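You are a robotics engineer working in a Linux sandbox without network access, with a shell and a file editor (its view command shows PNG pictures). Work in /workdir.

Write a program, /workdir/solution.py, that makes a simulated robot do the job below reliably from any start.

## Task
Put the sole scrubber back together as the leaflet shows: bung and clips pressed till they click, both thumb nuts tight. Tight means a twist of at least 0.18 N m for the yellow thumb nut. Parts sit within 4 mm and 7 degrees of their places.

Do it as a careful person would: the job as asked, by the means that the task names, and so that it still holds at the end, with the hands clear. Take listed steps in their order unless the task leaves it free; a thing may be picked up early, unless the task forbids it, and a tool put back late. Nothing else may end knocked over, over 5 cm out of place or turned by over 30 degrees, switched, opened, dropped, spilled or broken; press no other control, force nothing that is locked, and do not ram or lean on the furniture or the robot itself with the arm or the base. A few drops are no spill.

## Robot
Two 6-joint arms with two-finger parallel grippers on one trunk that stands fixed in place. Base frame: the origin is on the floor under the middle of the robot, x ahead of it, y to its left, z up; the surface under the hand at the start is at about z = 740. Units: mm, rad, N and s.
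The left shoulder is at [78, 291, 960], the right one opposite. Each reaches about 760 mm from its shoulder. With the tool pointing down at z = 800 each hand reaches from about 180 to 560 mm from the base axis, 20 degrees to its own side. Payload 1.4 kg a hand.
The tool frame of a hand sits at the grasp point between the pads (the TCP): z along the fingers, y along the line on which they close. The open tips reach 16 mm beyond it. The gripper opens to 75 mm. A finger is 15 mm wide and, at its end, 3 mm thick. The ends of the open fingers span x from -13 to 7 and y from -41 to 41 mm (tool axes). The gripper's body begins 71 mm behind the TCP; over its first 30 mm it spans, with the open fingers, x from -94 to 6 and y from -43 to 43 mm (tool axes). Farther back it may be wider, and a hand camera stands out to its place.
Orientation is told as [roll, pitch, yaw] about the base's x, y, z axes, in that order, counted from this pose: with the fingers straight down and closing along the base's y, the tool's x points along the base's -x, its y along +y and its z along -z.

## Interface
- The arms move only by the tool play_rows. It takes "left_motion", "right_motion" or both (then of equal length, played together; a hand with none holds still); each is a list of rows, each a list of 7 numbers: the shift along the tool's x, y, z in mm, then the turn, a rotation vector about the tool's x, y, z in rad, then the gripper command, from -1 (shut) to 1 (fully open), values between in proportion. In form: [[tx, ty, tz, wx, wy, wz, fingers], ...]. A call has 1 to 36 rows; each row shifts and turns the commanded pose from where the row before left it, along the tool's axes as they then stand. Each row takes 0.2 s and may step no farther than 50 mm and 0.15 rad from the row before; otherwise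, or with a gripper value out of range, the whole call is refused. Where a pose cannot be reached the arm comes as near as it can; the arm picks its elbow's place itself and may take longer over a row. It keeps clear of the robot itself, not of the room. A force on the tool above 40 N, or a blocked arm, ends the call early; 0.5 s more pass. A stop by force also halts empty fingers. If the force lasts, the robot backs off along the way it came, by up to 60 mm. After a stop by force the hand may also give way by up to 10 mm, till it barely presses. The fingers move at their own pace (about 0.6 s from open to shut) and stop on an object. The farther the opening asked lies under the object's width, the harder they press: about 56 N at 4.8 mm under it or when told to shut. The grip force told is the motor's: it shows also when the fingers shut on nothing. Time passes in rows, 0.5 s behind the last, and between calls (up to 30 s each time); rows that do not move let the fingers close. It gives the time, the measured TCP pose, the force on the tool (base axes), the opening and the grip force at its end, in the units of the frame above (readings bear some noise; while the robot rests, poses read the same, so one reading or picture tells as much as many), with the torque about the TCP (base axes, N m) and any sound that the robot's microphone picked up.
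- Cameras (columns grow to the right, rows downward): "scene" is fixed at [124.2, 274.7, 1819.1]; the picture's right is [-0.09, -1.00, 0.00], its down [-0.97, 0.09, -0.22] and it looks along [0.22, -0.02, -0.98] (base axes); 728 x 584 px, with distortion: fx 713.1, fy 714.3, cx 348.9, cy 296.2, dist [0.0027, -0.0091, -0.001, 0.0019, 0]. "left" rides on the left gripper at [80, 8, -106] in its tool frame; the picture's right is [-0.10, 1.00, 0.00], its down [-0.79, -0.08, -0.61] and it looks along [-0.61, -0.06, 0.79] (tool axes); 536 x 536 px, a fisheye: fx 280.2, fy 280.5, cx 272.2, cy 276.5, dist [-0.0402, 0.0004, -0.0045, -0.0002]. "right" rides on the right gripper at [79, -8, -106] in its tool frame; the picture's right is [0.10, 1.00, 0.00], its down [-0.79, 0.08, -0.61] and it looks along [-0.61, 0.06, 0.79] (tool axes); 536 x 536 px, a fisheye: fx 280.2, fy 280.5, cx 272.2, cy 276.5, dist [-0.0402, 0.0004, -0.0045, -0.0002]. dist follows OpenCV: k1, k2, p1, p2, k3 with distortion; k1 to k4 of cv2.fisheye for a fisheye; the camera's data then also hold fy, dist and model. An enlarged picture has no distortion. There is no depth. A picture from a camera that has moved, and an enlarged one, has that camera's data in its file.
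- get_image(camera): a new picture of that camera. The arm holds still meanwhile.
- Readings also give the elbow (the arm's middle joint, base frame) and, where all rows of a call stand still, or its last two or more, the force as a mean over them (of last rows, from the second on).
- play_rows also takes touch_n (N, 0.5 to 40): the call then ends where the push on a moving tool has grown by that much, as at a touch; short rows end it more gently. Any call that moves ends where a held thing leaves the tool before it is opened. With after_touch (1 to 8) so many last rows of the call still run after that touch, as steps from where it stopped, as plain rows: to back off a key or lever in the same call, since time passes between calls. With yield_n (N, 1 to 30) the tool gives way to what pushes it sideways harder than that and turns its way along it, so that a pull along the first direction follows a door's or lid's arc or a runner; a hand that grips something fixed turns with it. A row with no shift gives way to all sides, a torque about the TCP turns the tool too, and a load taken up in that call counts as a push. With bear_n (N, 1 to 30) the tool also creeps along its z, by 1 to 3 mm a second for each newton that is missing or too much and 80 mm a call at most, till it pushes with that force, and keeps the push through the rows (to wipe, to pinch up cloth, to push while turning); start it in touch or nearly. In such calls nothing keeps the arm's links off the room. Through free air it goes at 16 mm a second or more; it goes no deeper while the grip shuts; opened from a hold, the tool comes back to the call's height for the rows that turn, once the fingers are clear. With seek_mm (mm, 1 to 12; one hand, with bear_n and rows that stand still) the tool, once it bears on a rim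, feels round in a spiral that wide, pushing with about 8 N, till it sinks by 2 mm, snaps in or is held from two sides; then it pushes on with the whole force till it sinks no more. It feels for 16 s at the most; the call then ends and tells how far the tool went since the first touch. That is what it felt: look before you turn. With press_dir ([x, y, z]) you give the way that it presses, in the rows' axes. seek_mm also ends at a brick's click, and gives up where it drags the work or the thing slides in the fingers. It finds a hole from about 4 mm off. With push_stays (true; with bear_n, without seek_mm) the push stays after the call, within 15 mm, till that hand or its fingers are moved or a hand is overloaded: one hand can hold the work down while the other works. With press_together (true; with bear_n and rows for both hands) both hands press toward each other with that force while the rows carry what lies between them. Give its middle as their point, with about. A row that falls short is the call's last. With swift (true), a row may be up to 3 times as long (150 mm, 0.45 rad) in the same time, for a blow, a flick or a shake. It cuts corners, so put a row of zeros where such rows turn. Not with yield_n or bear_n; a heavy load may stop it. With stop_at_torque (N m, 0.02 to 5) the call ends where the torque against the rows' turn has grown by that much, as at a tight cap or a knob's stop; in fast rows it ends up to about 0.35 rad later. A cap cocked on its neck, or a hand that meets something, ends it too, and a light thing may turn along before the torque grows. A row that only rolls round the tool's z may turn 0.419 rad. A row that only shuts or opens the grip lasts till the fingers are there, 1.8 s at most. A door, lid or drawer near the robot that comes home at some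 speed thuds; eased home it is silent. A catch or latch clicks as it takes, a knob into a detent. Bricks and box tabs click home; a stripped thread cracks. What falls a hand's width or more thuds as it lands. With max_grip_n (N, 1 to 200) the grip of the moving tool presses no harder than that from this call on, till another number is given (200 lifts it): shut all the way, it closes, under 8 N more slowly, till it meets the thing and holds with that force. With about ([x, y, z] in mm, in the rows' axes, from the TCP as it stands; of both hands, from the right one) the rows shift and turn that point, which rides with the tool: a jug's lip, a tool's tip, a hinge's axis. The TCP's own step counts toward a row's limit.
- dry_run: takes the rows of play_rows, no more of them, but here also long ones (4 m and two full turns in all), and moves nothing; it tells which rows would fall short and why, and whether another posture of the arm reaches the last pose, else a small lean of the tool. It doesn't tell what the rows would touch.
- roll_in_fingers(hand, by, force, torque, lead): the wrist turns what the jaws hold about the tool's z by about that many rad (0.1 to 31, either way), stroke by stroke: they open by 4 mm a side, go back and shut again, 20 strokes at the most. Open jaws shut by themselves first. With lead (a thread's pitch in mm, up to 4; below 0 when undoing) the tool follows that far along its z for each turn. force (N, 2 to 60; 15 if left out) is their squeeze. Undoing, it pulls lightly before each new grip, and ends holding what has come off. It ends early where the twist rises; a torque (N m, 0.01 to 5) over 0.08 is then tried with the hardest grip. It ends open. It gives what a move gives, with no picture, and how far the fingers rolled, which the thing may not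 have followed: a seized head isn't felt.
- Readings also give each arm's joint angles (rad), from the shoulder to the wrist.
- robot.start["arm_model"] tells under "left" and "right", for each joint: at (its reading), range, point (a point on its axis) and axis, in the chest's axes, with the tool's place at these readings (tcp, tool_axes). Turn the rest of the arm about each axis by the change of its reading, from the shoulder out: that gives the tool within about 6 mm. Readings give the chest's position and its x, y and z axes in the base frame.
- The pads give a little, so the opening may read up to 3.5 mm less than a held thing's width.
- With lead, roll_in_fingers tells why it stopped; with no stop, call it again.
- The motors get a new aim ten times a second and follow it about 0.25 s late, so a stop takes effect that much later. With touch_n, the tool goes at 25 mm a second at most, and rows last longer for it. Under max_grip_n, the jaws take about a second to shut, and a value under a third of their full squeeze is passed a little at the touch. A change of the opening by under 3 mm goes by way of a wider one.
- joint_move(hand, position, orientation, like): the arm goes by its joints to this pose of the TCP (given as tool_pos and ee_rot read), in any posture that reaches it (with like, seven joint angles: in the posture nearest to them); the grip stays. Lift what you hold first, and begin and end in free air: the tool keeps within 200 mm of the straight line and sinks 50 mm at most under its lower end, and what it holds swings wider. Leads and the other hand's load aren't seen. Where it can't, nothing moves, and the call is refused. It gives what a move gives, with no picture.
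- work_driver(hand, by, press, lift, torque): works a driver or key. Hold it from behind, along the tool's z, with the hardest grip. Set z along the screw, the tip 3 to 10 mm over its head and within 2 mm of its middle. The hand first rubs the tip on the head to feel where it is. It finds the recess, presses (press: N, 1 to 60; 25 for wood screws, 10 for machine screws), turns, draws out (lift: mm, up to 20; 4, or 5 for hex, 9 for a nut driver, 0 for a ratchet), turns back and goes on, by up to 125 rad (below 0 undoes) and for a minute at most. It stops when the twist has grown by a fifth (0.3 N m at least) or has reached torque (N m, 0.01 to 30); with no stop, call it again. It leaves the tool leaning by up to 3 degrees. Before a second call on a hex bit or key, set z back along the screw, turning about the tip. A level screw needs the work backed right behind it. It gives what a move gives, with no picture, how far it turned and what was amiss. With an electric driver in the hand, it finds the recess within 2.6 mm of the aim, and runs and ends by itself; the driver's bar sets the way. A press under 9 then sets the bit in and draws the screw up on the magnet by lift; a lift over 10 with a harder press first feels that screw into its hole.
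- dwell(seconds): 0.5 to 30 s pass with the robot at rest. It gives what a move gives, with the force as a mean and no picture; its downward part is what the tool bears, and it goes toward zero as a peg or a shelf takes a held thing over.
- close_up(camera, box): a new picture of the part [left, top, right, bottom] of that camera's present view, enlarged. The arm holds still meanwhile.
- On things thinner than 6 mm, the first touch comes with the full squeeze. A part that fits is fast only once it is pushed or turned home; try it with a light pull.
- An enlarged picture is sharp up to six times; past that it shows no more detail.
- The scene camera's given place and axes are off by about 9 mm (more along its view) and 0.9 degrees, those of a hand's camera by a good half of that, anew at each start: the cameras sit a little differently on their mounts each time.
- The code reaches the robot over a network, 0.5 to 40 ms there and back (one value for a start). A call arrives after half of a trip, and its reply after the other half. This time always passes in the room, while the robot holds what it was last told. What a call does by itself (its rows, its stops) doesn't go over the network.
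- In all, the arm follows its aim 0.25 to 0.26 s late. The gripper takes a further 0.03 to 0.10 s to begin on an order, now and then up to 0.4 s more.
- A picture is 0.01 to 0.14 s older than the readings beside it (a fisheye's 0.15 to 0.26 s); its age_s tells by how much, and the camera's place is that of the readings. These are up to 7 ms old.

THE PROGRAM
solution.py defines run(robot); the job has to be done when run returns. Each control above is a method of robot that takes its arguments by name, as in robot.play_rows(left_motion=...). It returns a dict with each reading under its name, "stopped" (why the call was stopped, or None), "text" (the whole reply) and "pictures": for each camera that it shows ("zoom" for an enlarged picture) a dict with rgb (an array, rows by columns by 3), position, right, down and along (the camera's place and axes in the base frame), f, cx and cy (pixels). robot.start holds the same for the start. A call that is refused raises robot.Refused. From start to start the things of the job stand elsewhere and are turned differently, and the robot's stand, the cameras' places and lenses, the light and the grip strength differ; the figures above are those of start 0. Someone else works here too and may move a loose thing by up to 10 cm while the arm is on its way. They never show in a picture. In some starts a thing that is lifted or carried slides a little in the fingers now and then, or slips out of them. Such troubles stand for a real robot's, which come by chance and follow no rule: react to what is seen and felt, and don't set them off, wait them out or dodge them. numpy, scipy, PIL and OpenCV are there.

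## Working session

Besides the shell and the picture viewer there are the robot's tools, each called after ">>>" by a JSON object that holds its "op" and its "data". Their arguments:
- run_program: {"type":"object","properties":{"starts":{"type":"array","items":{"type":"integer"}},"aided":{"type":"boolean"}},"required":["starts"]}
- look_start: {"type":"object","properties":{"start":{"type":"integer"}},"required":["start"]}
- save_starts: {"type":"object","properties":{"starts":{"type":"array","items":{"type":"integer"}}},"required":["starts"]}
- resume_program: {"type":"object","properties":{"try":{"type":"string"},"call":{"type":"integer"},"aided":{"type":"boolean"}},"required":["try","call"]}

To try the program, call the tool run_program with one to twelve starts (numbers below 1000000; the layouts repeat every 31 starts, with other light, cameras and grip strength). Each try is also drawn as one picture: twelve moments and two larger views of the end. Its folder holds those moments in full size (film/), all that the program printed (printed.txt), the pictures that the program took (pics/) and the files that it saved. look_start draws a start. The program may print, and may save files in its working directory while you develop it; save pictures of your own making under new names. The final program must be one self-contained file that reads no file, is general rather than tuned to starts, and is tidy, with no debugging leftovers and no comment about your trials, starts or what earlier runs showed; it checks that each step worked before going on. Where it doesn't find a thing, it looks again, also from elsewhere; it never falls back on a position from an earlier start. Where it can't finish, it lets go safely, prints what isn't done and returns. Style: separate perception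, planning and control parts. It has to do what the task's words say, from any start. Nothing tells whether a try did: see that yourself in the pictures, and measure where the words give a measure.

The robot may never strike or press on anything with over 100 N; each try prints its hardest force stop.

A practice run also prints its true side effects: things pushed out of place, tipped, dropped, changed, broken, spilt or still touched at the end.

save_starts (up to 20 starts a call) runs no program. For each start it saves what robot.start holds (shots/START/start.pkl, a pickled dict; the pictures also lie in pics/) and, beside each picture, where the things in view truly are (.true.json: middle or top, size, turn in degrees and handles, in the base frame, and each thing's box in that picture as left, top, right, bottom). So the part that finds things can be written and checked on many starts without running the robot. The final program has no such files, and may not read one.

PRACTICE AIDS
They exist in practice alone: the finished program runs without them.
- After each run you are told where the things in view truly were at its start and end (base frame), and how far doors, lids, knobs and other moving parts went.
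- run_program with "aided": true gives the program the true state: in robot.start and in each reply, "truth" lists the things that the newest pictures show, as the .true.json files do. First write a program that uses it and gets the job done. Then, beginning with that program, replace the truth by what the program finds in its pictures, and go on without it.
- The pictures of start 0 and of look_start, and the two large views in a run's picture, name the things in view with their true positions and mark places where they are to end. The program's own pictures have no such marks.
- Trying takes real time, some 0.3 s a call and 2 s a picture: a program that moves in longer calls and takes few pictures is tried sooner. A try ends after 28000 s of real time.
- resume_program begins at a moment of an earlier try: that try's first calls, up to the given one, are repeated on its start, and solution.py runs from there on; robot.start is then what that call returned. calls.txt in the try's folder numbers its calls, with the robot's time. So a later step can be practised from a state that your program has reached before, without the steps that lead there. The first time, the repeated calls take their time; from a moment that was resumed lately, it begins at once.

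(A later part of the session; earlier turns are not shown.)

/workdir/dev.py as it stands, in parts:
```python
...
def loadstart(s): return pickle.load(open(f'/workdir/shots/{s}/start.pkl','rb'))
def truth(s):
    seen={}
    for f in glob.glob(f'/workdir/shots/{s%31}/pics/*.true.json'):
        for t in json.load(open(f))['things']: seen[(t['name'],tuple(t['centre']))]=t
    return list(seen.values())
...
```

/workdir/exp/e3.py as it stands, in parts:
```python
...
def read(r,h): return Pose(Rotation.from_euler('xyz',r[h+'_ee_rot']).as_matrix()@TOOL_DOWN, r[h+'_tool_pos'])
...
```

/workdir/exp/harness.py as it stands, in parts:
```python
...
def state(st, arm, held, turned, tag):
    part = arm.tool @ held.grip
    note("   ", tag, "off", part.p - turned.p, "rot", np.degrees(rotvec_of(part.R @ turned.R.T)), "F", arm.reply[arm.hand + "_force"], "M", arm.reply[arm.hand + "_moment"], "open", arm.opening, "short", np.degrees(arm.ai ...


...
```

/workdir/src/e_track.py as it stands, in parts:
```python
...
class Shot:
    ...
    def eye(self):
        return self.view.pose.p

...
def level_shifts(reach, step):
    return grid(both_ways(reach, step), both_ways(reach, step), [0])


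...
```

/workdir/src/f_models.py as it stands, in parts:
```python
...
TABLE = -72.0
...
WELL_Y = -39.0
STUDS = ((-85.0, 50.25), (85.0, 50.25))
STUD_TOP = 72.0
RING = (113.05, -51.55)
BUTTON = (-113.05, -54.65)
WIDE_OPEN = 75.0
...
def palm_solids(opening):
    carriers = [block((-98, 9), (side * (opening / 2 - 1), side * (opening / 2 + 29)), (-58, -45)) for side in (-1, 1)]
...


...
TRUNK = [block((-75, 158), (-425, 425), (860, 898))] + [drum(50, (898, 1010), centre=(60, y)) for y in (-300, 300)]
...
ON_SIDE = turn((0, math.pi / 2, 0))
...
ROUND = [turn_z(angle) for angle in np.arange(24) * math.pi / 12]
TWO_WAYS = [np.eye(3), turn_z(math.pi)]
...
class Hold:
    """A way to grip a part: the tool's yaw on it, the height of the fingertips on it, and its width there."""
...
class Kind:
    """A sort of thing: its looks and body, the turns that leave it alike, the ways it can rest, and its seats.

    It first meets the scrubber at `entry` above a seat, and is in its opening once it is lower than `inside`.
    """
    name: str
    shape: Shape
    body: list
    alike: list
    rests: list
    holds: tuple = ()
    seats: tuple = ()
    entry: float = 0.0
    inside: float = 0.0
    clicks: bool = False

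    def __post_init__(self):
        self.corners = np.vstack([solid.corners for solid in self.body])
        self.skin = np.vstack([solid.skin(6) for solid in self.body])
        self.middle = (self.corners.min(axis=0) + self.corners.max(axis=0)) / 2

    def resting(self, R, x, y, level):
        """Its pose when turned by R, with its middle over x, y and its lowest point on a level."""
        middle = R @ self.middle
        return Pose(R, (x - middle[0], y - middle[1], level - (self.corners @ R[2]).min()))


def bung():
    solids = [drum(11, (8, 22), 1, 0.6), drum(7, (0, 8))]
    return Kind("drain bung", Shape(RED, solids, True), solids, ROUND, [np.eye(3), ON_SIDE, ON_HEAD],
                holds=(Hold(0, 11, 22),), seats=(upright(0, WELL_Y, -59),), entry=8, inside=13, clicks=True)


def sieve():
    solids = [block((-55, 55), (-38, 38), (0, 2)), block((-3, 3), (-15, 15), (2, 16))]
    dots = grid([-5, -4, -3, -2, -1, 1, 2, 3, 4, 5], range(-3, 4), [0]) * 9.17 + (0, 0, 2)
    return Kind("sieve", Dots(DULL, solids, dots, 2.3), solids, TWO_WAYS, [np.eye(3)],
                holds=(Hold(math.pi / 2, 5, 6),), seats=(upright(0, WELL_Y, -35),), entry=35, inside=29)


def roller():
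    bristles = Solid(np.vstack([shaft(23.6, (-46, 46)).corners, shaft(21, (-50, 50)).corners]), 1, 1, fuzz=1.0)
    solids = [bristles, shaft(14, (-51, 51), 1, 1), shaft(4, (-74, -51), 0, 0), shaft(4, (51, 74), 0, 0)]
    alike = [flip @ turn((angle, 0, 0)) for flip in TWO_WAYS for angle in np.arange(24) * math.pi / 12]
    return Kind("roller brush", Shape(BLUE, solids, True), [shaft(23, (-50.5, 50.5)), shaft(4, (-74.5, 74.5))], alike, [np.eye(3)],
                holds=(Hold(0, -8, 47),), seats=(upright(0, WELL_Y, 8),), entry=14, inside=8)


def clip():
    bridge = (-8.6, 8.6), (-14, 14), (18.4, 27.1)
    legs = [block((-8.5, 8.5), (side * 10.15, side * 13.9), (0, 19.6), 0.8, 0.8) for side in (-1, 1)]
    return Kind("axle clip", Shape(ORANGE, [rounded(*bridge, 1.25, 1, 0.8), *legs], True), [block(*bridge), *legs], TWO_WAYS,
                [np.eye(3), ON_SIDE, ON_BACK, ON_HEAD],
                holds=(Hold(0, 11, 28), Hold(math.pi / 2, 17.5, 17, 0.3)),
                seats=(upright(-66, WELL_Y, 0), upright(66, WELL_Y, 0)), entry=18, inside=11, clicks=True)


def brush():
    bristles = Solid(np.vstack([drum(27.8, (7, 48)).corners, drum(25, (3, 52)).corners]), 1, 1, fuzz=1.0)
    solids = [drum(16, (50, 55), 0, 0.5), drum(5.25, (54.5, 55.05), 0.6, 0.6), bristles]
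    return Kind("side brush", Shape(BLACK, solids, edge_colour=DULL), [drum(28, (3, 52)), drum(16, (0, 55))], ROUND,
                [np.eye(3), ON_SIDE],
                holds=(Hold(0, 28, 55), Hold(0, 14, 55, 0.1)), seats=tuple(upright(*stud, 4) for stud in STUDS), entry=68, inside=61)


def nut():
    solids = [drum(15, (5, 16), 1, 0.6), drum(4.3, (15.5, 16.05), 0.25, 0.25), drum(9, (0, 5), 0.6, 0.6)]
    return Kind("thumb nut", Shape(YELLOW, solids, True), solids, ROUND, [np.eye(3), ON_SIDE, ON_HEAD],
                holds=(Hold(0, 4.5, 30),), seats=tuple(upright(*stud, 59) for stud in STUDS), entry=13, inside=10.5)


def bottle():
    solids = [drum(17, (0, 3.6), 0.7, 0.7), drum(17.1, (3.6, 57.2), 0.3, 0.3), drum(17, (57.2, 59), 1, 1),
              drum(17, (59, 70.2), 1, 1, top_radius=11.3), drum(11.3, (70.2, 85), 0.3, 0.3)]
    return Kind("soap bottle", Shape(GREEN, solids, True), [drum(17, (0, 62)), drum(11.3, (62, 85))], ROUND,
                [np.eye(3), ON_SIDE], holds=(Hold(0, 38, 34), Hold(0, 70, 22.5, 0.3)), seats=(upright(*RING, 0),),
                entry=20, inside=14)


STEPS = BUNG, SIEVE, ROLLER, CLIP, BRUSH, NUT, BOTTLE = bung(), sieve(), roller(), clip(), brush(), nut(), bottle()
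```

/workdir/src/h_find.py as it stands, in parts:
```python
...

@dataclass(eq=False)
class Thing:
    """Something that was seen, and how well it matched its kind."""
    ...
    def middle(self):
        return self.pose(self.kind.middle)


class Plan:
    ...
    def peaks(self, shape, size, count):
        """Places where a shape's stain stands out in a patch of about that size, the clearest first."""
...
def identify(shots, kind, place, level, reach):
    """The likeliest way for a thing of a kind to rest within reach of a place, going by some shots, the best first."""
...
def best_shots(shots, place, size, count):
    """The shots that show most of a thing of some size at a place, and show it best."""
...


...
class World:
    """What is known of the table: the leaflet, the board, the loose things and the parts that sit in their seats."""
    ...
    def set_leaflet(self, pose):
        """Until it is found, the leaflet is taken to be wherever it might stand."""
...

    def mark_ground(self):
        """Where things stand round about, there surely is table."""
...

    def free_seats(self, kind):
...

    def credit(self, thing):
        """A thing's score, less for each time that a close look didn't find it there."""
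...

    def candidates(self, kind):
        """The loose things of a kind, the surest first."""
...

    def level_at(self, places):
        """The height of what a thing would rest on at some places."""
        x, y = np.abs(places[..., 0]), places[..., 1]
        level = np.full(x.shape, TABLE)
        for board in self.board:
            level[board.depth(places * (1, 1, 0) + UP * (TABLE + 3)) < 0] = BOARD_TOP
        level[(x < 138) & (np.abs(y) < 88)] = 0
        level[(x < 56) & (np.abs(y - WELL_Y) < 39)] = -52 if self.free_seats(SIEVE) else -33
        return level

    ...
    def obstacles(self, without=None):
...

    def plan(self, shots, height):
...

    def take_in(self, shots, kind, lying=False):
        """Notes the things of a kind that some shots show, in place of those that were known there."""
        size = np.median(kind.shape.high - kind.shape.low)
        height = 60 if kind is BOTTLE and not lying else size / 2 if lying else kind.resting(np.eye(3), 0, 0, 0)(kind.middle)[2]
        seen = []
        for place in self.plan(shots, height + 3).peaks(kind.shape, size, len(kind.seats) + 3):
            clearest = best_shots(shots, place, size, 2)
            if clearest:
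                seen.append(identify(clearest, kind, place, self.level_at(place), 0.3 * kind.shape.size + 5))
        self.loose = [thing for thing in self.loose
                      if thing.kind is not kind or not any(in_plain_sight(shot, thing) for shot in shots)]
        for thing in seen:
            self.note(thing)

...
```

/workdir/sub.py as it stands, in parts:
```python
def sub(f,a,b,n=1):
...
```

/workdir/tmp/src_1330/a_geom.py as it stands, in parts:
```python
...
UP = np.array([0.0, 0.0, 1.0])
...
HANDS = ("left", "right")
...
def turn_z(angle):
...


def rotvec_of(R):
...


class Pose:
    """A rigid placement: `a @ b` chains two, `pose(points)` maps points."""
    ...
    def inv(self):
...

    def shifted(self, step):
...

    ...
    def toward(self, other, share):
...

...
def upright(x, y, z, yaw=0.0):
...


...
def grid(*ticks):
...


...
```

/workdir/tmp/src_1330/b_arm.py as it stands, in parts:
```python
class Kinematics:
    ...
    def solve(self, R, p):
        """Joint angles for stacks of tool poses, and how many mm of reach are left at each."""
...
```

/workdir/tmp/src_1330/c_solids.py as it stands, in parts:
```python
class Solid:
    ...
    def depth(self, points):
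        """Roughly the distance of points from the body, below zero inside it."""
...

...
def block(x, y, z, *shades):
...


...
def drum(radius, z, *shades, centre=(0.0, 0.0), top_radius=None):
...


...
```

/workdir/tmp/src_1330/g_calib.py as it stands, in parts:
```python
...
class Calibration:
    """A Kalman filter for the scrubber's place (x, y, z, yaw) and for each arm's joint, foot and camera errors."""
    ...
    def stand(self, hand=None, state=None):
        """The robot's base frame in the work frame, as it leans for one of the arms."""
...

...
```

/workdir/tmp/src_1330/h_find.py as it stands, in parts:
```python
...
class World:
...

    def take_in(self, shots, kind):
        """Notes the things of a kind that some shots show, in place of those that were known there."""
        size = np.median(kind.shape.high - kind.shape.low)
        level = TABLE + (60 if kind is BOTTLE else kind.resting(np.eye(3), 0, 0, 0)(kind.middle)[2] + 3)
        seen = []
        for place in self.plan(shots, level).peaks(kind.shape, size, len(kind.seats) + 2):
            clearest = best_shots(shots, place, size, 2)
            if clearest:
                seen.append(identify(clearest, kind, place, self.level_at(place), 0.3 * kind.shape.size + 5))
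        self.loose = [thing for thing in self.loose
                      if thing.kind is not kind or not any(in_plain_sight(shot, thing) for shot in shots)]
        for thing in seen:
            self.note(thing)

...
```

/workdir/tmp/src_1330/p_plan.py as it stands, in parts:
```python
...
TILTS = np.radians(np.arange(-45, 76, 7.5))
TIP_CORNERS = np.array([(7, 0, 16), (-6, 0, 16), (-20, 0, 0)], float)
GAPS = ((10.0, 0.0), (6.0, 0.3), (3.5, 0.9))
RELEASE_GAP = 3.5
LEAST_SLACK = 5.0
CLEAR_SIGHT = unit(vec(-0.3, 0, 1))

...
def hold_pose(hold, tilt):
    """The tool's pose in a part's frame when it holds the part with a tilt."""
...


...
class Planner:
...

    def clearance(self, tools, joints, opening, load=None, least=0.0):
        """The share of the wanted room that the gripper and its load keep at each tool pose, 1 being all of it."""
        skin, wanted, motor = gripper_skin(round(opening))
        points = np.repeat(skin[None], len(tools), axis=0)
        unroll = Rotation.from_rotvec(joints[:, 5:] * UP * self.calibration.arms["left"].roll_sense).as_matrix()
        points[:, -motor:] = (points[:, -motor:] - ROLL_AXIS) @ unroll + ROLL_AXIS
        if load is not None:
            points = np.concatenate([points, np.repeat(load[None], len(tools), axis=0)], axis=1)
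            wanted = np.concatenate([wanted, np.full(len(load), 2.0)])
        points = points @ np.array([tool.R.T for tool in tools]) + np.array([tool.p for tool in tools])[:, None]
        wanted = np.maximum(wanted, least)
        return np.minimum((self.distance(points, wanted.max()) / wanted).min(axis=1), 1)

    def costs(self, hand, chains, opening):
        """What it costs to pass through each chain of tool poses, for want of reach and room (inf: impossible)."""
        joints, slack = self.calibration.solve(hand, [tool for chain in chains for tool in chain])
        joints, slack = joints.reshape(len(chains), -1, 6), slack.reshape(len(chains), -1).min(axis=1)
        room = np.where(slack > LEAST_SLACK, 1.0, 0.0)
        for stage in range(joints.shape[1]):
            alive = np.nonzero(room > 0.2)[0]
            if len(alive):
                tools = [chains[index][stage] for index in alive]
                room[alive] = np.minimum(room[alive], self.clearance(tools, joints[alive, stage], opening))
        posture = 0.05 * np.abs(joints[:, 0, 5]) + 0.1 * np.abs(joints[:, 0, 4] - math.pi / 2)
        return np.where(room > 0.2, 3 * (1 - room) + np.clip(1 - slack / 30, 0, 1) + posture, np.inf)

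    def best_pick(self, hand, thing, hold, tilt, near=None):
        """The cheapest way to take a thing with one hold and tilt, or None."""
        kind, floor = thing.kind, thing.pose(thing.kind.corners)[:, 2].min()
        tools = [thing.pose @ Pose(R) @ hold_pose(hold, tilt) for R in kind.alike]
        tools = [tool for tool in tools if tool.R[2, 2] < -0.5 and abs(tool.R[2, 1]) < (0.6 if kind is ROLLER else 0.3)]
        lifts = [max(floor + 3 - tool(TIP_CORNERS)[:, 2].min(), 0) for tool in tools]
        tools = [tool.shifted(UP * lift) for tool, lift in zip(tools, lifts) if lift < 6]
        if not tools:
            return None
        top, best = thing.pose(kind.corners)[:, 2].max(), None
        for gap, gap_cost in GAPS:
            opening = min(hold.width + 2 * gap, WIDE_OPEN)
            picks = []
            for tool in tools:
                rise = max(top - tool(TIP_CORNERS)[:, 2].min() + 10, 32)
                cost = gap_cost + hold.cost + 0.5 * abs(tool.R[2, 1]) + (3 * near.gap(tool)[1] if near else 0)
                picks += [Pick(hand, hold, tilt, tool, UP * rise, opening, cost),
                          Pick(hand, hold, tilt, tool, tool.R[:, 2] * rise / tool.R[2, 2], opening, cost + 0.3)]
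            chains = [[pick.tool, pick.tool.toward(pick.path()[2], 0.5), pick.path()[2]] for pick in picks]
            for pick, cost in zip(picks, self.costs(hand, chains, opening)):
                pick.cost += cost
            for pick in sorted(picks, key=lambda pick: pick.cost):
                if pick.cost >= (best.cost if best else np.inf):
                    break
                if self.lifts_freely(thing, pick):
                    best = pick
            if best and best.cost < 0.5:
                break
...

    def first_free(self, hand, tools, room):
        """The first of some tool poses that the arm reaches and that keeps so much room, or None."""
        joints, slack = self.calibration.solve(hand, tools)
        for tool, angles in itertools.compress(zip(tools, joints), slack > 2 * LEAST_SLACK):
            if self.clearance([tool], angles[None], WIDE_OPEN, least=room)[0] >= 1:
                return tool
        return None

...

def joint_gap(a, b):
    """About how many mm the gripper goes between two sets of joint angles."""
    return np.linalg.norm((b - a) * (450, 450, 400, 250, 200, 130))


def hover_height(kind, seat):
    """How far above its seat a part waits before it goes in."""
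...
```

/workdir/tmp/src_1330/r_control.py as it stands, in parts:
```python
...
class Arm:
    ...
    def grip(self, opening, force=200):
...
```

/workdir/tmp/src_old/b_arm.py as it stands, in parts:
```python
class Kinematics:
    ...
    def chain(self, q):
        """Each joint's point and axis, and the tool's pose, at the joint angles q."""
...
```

```bash
cd /workdir; python3 - <<'E'
from sub import sub
f='src/f_models.py'
sub(f,'''    solids = [drum(11, (8, 22), 1, 0.6), drum(7, (0, 8))]
''','''    solids = [drum(11, (6.8, 20.8), 1, 0.6), drum(11, (20.8, 22), 1, 0.7, top_radius=9.7), drum(6.5, (0, 6.8), 0.6, 0.6)]
''')
sub(f,'holds=(Hold(0, 11, 22),), seats=(upright(0, WELL_Y, -59),), entry=8, inside=13, clicks=True',
      'holds=(Hold(0, 11, 22),), seats=(upright(0, WELL_Y, -59),), entry=7, inside=12, play=(1, 1), clicks=True')
sub(f,'entry=35, inside=29','entry=35, inside=29, play=(2.5, 2.5)')
sub(f,'entry=14, inside=8','entry=14, inside=8, play=(1.5, 1.8)')
sub(f,'entry=18, inside=11, clicks=True','entry=18, inside=11, play=(2, 0.9), clicks=True')
sub(f,'''seats=tuple(upright(*stud, 4) for stud in STUDS), entry=68, inside=61''','''seats=tuple(upright(*stud, 4) for stud in STUDS),
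                entry=68, inside=61, play=(1.2, 1.2)''')
sub(f,'seats=tuple(upright(*stud, 59) for stud in STUDS), entry=13, inside=10.5','seats=tuple(upright(*stud, 66) for stud in STUDS), entry=6, inside=3.5, play=(0.8, 0.8)')
sub(f,'entry=20, inside=14','entry=20, inside=14, play=(1, 1)')
sub(f,'''    inside: float = 0.0
''','''    inside: float = 0.0
    play: tuple = (1.0, 1.0)
''')
sub(f,'''    It first meets the scrubber at `entry` above a seat, and is in its opening once it is lower than `inside`.
''','''    It first meets the scrubber at `entry` above a seat, finds its opening if it is off by less than `play` along x
    and y, and may be pressed on once it is lower than `inside`.
''')
sub(f,'''        return Pose(R, (x - middle[0], y - middle[1], level - (self.corners @ R[2]).min()))
''','''        return Pose(R, (x - middle[0], y - middle[1], level - (self.corners @ R[2]).min()))

    def gap(self, pose, other):
        """Distance and angle between two near poses, leaving out any spin that doesn't show."""
        angles = rotvec_of(pose.R.T @ other.R)
        if len(self.alike) > 2:
            angles[2 if self.alike is ROUND else 0] = 0
        return np.linalg.norm(pose(self.middle) - other(self.middle)), np.linalg.norm(angles)
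''')
sub(f,'''STUD_TOP = 72.0
''','''STUD_TOP = 72.0
THREAD_LENGTH = 7.0
''')
f='src/h_find.py'
sub(f,'''    def take_in(self, shots, kind, lying=False):''','''    def take_in(self, shots, kind):''')
sub(f,'''        height = 60 if kind is BOTTLE and not lying else size / 2 if lying else kind.resting(np.eye(3), 0, 0, 0)(kind.middle)[2]
        seen = []
        for place in self.plan(shots, height + 3).peaks(kind.shape, size, len(kind.seats) + 3):
            clearest = best_shots(shots, place, size, 2)
            if clearest:
                seen.append(identify(clearest, kind, place, self.level_at(place), 0.3 * kind.shape.size + 5))
''','''        heights = (60, 20) if kind is BOTTLE else (kind.resting(np.eye(3), 0, 0, 3)(kind.middle)[2],)
        seen = []
        for place in np.vstack([self.plan(shots, height).peaks(kind.shape, size, len(kind.seats) + 3) for height in heights]):
            clearest = best_shots(shots, place, size, 2)
            if clearest:
                seen.append(identify(clearest, kind, place, self.level_at(place), 0.3 * kind.shape.size + 5))
''')
sub(f,'''    def level_at(self, places):''','''    def lacks(self, kind):
        """Whether fewer things of a kind are surely known than are still needed."""
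        return sum(self.credit(thing) > 0.7 for thing in self.candidates(kind)) < len(self.free_seats(kind))

    def level_at(self, places):''')

f='src/p_plan.py'
s=open(f).read()
a=s.index('@dataclass\nclass Pick:'); b=s.index('    def clearance(')
s=s[:a]+'''def backed_off(tool):
    return tool.shifted(-45 * tool.R[:, 2])


@dataclass
class Held:
    """A part in a hand, with its pose in the tool's frame."""
    kind: Kind
    hand: str
    width: float
    grip: Pose

    def tool_for(self, pose, height=0.0):
        return pose.shifted(UP * height) @ self.grip.inv()


@dataclass
class Grasp:
    """A hand, a hold and a tilt for a kind of part."""
    kind: Kind
    hand: str
    hold: Hold
    tilt: float

    @property
    def cost(self):
        return self.hold.cost + 0.8 * abs(self.tilt - 0.25)

    def held(self, lift=np.zeros(3)):
        """The part as this grasp holds it, with the tool shifted along the part's axes."""
        return Held(self.kind, self.hand, self.hold.width, hold_pose(self.hold, self.tilt).shifted(lift).inv())


def grasps_of(kind):
    return sorted((Grasp(kind, *way) for way in itertools.product(HANDS, kind.holds, TILTS)), key=lambda grasp: grasp.cost)


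@dataclass
class Pick:
    """How to take a thing: the tool's pose on it, the way out from there, and how wide the fingers open."""
    grasp: Grasp
    held: Held
    tool: Pose
    way_out: np.ndarray
    opening: float
    cost: float

    def path(self):
        return [self.tool, self.tool.shifted(UP * 12), self.tool.shifted(UP * 12 + self.way_out)]


class Planner:
    """Chooses grips and paths that the arms reach and that keep clear of all that is known."""

    def __init__(self, calibration, world, without=None):
        self.calibration, self.world = calibration, world
        placed = world.obstacles(without) + [(TRUNK, calibration.stand())]
        self.solids = [solid.placed(pose) for solids, pose in placed for solid in solids]

    def distance(self, points, enough, table=TABLE - 2):
        """Each point's distance from the table and the obstacles, as far as it is below `enough`."""
        flat = points.reshape(-1, 3).astype(np.float32)
        columns = np.ascontiguousarray(flat.T)
        distance = np.minimum(columns[2] - table, enough)
        for solid in self.solids:
            low, high = solid.corners.min(axis=0) - enough, solid.corners.max(axis=0) + enough
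            near = np.nonzero((columns[2] < high[2]) & (columns[0] > low[0]) & (columns[0] < high[0])
                              & (columns[1] > low[1]) & (columns[1] < high[1]))[0]
            distance[near] = np.minimum(distance[near], solid.depth(flat[near]))
        return distance.reshape(points.shape[:-1])

'''+s[b:]
a=s.index('    def costs('); b=s.index('    def first_free(')
s=s[:a]+'''    def costs(self, hand, chains, opening):
        """What it costs to pass through each chain of tool poses, for want of reach and room (inf: impossible)."""
        joints, slack = self.calibration.solve(hand, [tool for chain in chains for tool in chain])
        joints, slack = joints.reshape(len(chains), -1, 6), slack.reshape(len(chains), -1).min(axis=1)
        across, down = np.array([chain[0].R[2, 1:] for chain in chains]).T
        room = np.where((slack > LEAST_SLACK) & (down < -0.45) & (np.abs(across) < 0.6), 1.0, 0.0)
        for stage in range(joints.shape[1]):
            alive = np.nonzero(room > 0.2)[0]
            if len(alive):
                tools = [chains[index][stage] for index in alive]
                room[alive] = np.minimum(room[alive], self.clearance(tools, joints[alive, stage], opening))
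        posture = 0.05 * np.abs(joints[:, 0, 5]) + 0.1 * np.abs(joints[:, 0, 4] - math.pi / 2) + 0.6 * np.abs(across)
        return np.where(room > 0.2, 3 * (1 - room) + np.clip(1 - slack / 30, 0, 1) + posture, np.inf)

    def best_pick(self, thing, grasp, near=None):
        """The cheapest way to take a thing with a grasp, or None."""
        kind, heights = thing.kind, thing.pose(thing.kind.corners)[:, 2]
        ways = []
        for part in (thing.pose @ Pose(R) for R in kind.alike):
            tool = grasp.held().tool_for(part)
            lift = max(heights.min() + 3 - tool(TIP_CORNERS)[:, 2].min(), 0)
            if lift < 6 and tool.R[2, 2] < -0.45 and abs(tool.R[2, 1]) < (0.6 if kind is ROLLER else 0.3):
                ways.append((grasp.held(lift * part.R[2]), tool.shifted(UP * lift)))
        best = None
        for gap, gap_cost in GAPS if ways else ():
            opening = min(grasp.hold.width + 2 * gap, WIDE_OPEN)
            picks = []
            for held, tool in ways:
                rise = max(heights.max() - tool(TIP_CORNERS)[:, 2].min() + 10, 32)
                cost = gap_cost + grasp.cost + (3 * near.gap(tool)[1] if near else 0)
                picks += [Pick(grasp, held, tool, UP * rise, opening, cost),
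                          Pick(grasp, held, tool, tool.R[:, 2] * rise / tool.R[2, 2], opening, cost + 0.3)]
            chains = [[pick.tool, pick.tool.toward(pick.path()[2], 0.5), pick.path()[2]] for pick in picks]
            for pick, cost in zip(picks, self.costs(grasp.hand, chains, opening)):
                pick.cost += cost
            for pick in sorted(picks, key=lambda pick: pick.cost):
                if pick.cost >= (best.cost if best else np.inf):
                    break
                if self.lifts_freely(thing, pick):
                    best = pick
            if best and best.cost < grasp.cost + 0.5:
                break
        return best

    def lifts_freely(self, thing, pick):
        """Whether the palm spares the thing, and the thing comes out without brushing anything."""
        skin = thing.pose(thing.kind.skin)
        in_tool = pick.tool.inv()(skin)
        if min(solid.depth(in_tool).min() for solid in palm_solids(round(pick.opening))) < 6:
            return False
        distance = self.distance(np.stack([skin + UP * 12 + pick.way_out * share for share in (0, 0.5, 1)]), 4.0)
        return distance[1:].min() >= min(distance[0].min() - 0.5, 3.0)

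    def lowering_costs(self, held, poses, height):
        """What it costs to lower a held part from a height into each of some poses, and to let it go."""
        chains = [[held.tool_for(pose, z) for z in np.linspace(0, height, 2 + int(height / 35))] for pose in poses]
        return self.costs(held.hand, chains, held.width + 2 * RELEASE_GAP)

    def best_place(self, held, seat, near=None):
        """The cheapest turn of a seat for a held part, and its cost."""
        turned = [seat @ Pose(R) for R in held.kind.alike]
        costs = self.lowering_costs(held, turned, hover_height(held.kind, seat))
        costs += [0.5 * near.gap(held.tool_for(pose))[1] if near else 0 for pose in turned]
        return turned[costs.argmin()], costs.min()

    def choose(self, thing, seats):
        """The cheapest way on for a thing: its cost, a Pick, and one of the seats or else a stopover."""
        picks, best = [], (np.inf, None, None)
        for grasp in grasps_of(thing.kind):
            pick = self.best_pick(thing, grasp) if grasp.cost < best[0] else None
            picks += [pick] if pick else []
            for seat in seats if pick and pick.cost < best[0] else ():
                best = min(best, (pick.cost + self.best_place(pick.held, seat)[1], pick, seat), key=cost_of)
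        picks = best_few(picks, lambda pick: (pick.cost, pick.grasp))
        if picks and best[0] > picks[0].cost + 2:
            cost, index, pose = self.best_stopover([(pick.cost, pick.held) for pick in picks], seats)
            best = min(best, (cost + 1, picks[index], pose), key=cost_of)
        return best

    def best_stopover(self, ways, seats):
        """Where on the table a part is best set down, to be gripped anew for one of some seats.

        It can be held in several `ways`, each with its cost. Gives the cost, the way's index and the part's pose.
        """
        kind = ways[0][1].kind
        onward = [(grasp.cost + min(self.best_place(grasp.held(), seat)[1] for seat in seats), grasp) for grasp in grasps_of(kind)]
        onward = [(cost, grasp.held()) for cost, grasp in best_few(onward, lambda pair: pair) if cost < np.inf]
        good_enough = ways[0][0] + min(map(cost_of, onward), default=DEAD_END) + 0.8
        best, spots = (np.inf, 0, None), self.free_spots(kind, [held.hand for _, held in ways[:1] + onward[:1]])
        for rest in kind.rests:
            for x, y, _ in spots:
                poses = [kind.resting(yaw @ rest @ flip, x, y, TABLE) for flip in TWO_WAYS for yaw in ROUND]
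                down = np.array([cost + self.lowering_costs(held, poses, STOPOVER_HEIGHT) for cost, held in ways])
                if down.min() >= best[0]:
                    continue
                up = np.full(len(poses), DEAD_END + ways[0][0] + poses[0].lean)
                for cost, held in onward:
                    up = np.minimum(up, cost + self.lowering_costs(held, poses, STOPOVER_HEIGHT + 15))
                up = up.min() if kind.alike is ROUND and rest is kind.rests[0] else np.minimum(up, np.roll(up, len(ROUND)))
                way, index = np.unravel_index((down + up).argmin(), down.shape)
                best = min(best, ((down + up).min(), way, poses[index]), key=cost_of)
                if best[0] < good_enough:
                    return best
            if best[0] < DEAD_END + ways[0][0]:
                break
        return best

    def free_spots(self, kind, hands):
        """Places on the table with room for a part, those in easy reach of some hands first."""
        spots = grid(np.arange(*self.world.extent[0], 40), np.arange(*self.world.extent[1], 35), [TABLE + 4])
        room = kind.shape.size / 2 + 28
        spots = spots[(self.world.ground.depth(spots) < 10 - kind.shape.size / 2) & (self.distance(spots, room, -np.inf) >= room)]
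        feet = [self.calibration.stand()(self.calibration.arms[hand].foot) for hand in hands]
        awkward = sum((np.linalg.norm((spots - foot)[:, :2], axis=1) - 400) ** 2 for foot in feet)
        return spots[np.argsort(awkward)[:40]]

    def best_stroke(self, seat):
        """The cheapest long clockwise stroke round a seated nut: its cost, the hand, and the tool's poses."""
        best = np.inf, None, None
        for grasp in grasps_of(NUT):
            if grasp.cost > best[0]:
                break
            tools = [grasp.held().tool_for(seat @ Pose(turn_z(-angle))) for angle in np.arange(0, 6.28, STROKE_STEP)]
            along = self.costs(grasp.hand, [[tool, tool.shifted(UP * 4)] for tool in tools], STROKE_OPENING)
            worst = self.costs(grasp.hand, [[backed_off(tool)] for tool in tools], STROKE_OPENING)
            for count in range(1, STROKE_STEPS + 2):
                worst = np.maximum(worst, np.roll(along, 1 - count))
                first = worst.argmin()
                cost = grasp.cost + worst[first] + 2.5 * (STROKE_STEPS + 1) / count
                best = min(best, (cost, grasp.hand, (2 * tools)[first:first + count]), key=cost_of) if count > 4 else best
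        return best

'''+s[b:]
s=s.replace('''def joint_gap(a, b):''','''def cost_of(option):
    return option[0]


def best_few(options, cost_and_grasp):
    """The cheapest option for each hand, hold and rough tilt, the cheapest first."""
    kept = {}
    for option in sorted(options, key=lambda option: cost_and_grasp(option)[0]):
        grasp = cost_and_grasp(option)[1]
        kept.setdefault((grasp.hand, grasp.hold, grasp.tilt // 0.39), option)
    return list(kept.values())[:6]


def next_tap(kind, landings):
    """The likeliest offset of an opening from its expected place, after a part has missed it at some offsets."""
    offsets = level_shifts(6, 0.25)
    chance = 1 / (1 + np.sum(offsets ** 2, axis=1) / 6) ** 2
    for landing in landings:
        chance *= 1 - 0.92 * np.exp(-0.7 * np.sum(((offsets - landing)[:, :2] / kind.play) ** 2, axis=1) ** 2)
    return offsets[chance.argmax()]


def joint_gap(a, b):''')
s=s.replace('''CLEAR_SIGHT =''','''STOPOVER_HEIGHT = 30.0
DEAD_END = 10.0
STROKE_STEP, STROKE_STEPS, STROKE_OPENING = math.radians(7.5), 16, 41.0
CLEAR_SIGHT =''')
open(f,'w').write(s)
E
cat > t18.py <<'E'
from viz import *
import time
B=pickle.load(open('/workdir/tmp/bases.pkl','rb'))
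NAMES={'red drain bung':BUNG,'steel sieve':SIEVE,'blue roller brush':ROLLER,'orange axle clip':CLIP,'black side brush':BRUSH,'yellow thumb nut':NUT,'green soap bottle':BOTTLE}
def setup(s):
    d=loadstart(s); cal=Calibration(d); x,y,yaw=B[s]; cal.state[[0,1,3]]=x,y,yaw; S=cal.stand(); w=World(); w.set_leaflet(upright(-240,114,TABLE))
    for t in truth(s):
        P=S@upright(*t['centre'][:2],740,math.radians(t['yaw']))
        if t['name']=='leaflet' and abs(P.p[0])<500: w.set_leaflet(P@upright(0,-72,0))
        if 'draining' in t['name']: w.board=[block((-t['size'][0]/2,t['size'][0]/2),(-t['size'][1]/2,t['size'][1]/2),(0,7)).placed(P)]
        if t['name'] in NAMES:
            k=NAMES[t['name']]; R=turn_z(math.radians(t['yaw']))
            if k is CLIP and t['tilt']>60: R=R@ON_SIDE
            w.loose.append(Thing(k,S@k.resting(R,*t['centre'][:2],t['foot_top_z'][0] if k is not ROLLER else t['centre'][2]-23),1))
    w.mark_ground()
    return cal,w
def plan_one(cal,w,k,thing):
    line=''
    for hop in range(4):
        cost,pick,goal=Planner(cal,w,thing).choose(thing,w.free_seats(k)); w.loose.remove(thing)
        if not pick: return line+f'NONE{thing.pose.p[:2].round()}',None
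        line+=f'{pick.grasp.hand[0]}{math.degrees(pick.grasp.tilt):.0f}'+('' if pick.grasp.hold is k.holds[0] else '*')+f' {cost:.1f}'
        if goal in k.seats: return line,goal
        line+='>'; thing=Thing(k,goal,1); w.loose.append(thing)
    w.loose.remove(thing)
    return line+'LOOP',None
if __name__=='__main__':
  for s in map(int,sys.argv[1:]) if len(sys.argv)>1 else range(31):
    cal,w=setup(s); line=f'{s:2d} '; t0=time.time()
    for k in STEPS:
        for n in range(len(k.seats)):
            c=w.candidates(k)
            text,seat=plan_one(cal,w,k,c[0]) if c else ('--',None)
            seat=seat or w.free_seats(k)[0]; w.seated.append((k,seat))
            if k is NUT:
                cost,hand,tools=Planner(cal,w).best_stroke(seat.shifted(-UP*7))
                text+=f' S{hand[0]}{len(tools)} {cost-2.5:.1f}' if hand else ' NOSTROKE'
            line+=f'{k.name.split()[-1][:2]} {text}|'
    print(line,round(time.time()-t0),flush=True)
E
export OMP_NUM_THREADS=1; (python3 t18.py $(seq 0 2 30) > tmp/a.txt 2>&1 &  python3 t18.py $(seq 1 2 30) > tmp/b.txt 2>&1 ; wait); sort -n tmp/a.txt tmp/b.txt
```

```text
                   ~~~~~~~~~~~~~~~~~~~~~~~~~~~^^^^^^^^^^^^^^^^^^^^^^^
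                   ~~~~~~~~~~~~~~~~~~~~~~~~~~~^^^^^^^^^^^^^^^^^^^^^^^
              ~~~~~~~~^^^^^^^^^^^^^^
              ~~~~~~~~^^^^^^^^^^^^^^
           ~~~~~~~~~~^^
           ~~~~~~~~~~^^
           ~~~~~~~~~~~~~~^^^^^^^^^^^^^^
           ~~~~~~~~~~~~~~^^^^^^^^^^^^^^
    cost,pick,goal=Planner(cal,w,thing).choose(thing,w.free_seats(k)); w.loose.remove(thing)
    cost,pick,goal=Planner(cal,w,thing).choose(thing,w.free_seats(k)); w.loose.remove(thing)
    pick = self.best_pick(thing, grasp) if grasp.cost < best[0] else None
    pick = self.best_pick(thing, grasp) if grasp.cost < best[0] else None
    return Held(self.kind, self.hand, self.hold.width, hold_pose(self.hold, self.tilt).shifted(lift).inv())
    return Held(self.kind, self.hand, self.hold.width, hold_pose(self.hold, self.tilt).shifted(lift).inv())
    text,seat=plan_one(cal,w,k,c[0]) if c else ('--',None)
    text,seat=plan_one(cal,w,k,c[0]) if c else ('--',None)
    tool = grasp.held().tool_for(part)
    tool = grasp.held().tool_for(part)
  File "/workdir/src/p_plan.py", line 137, in best_pick
  File "/workdir/src/p_plan.py", line 137, in best_pick
  File "/workdir/src/p_plan.py", line 187, in choose
  File "/workdir/src/p_plan.py", line 187, in choose
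  File "/workdir/src/p_plan.py", line 64, in held
  File "/workdir/src/p_plan.py", line 64, in held
  File "/workdir/t18.py", line 20, in plan_one
  File "/workdir/t18.py", line 20, in plan_one
  File "/workdir/t18.py", line 33, in <module>
  File "/workdir/t18.py", line 33, in <module>
Traceback (most recent call last):
Traceback (most recent call last):
TypeError: Held.__init__() takes 4 positional arguments but 5 were given
TypeError: Held.__init__() takes 4 positional arguments but 5 were given
```

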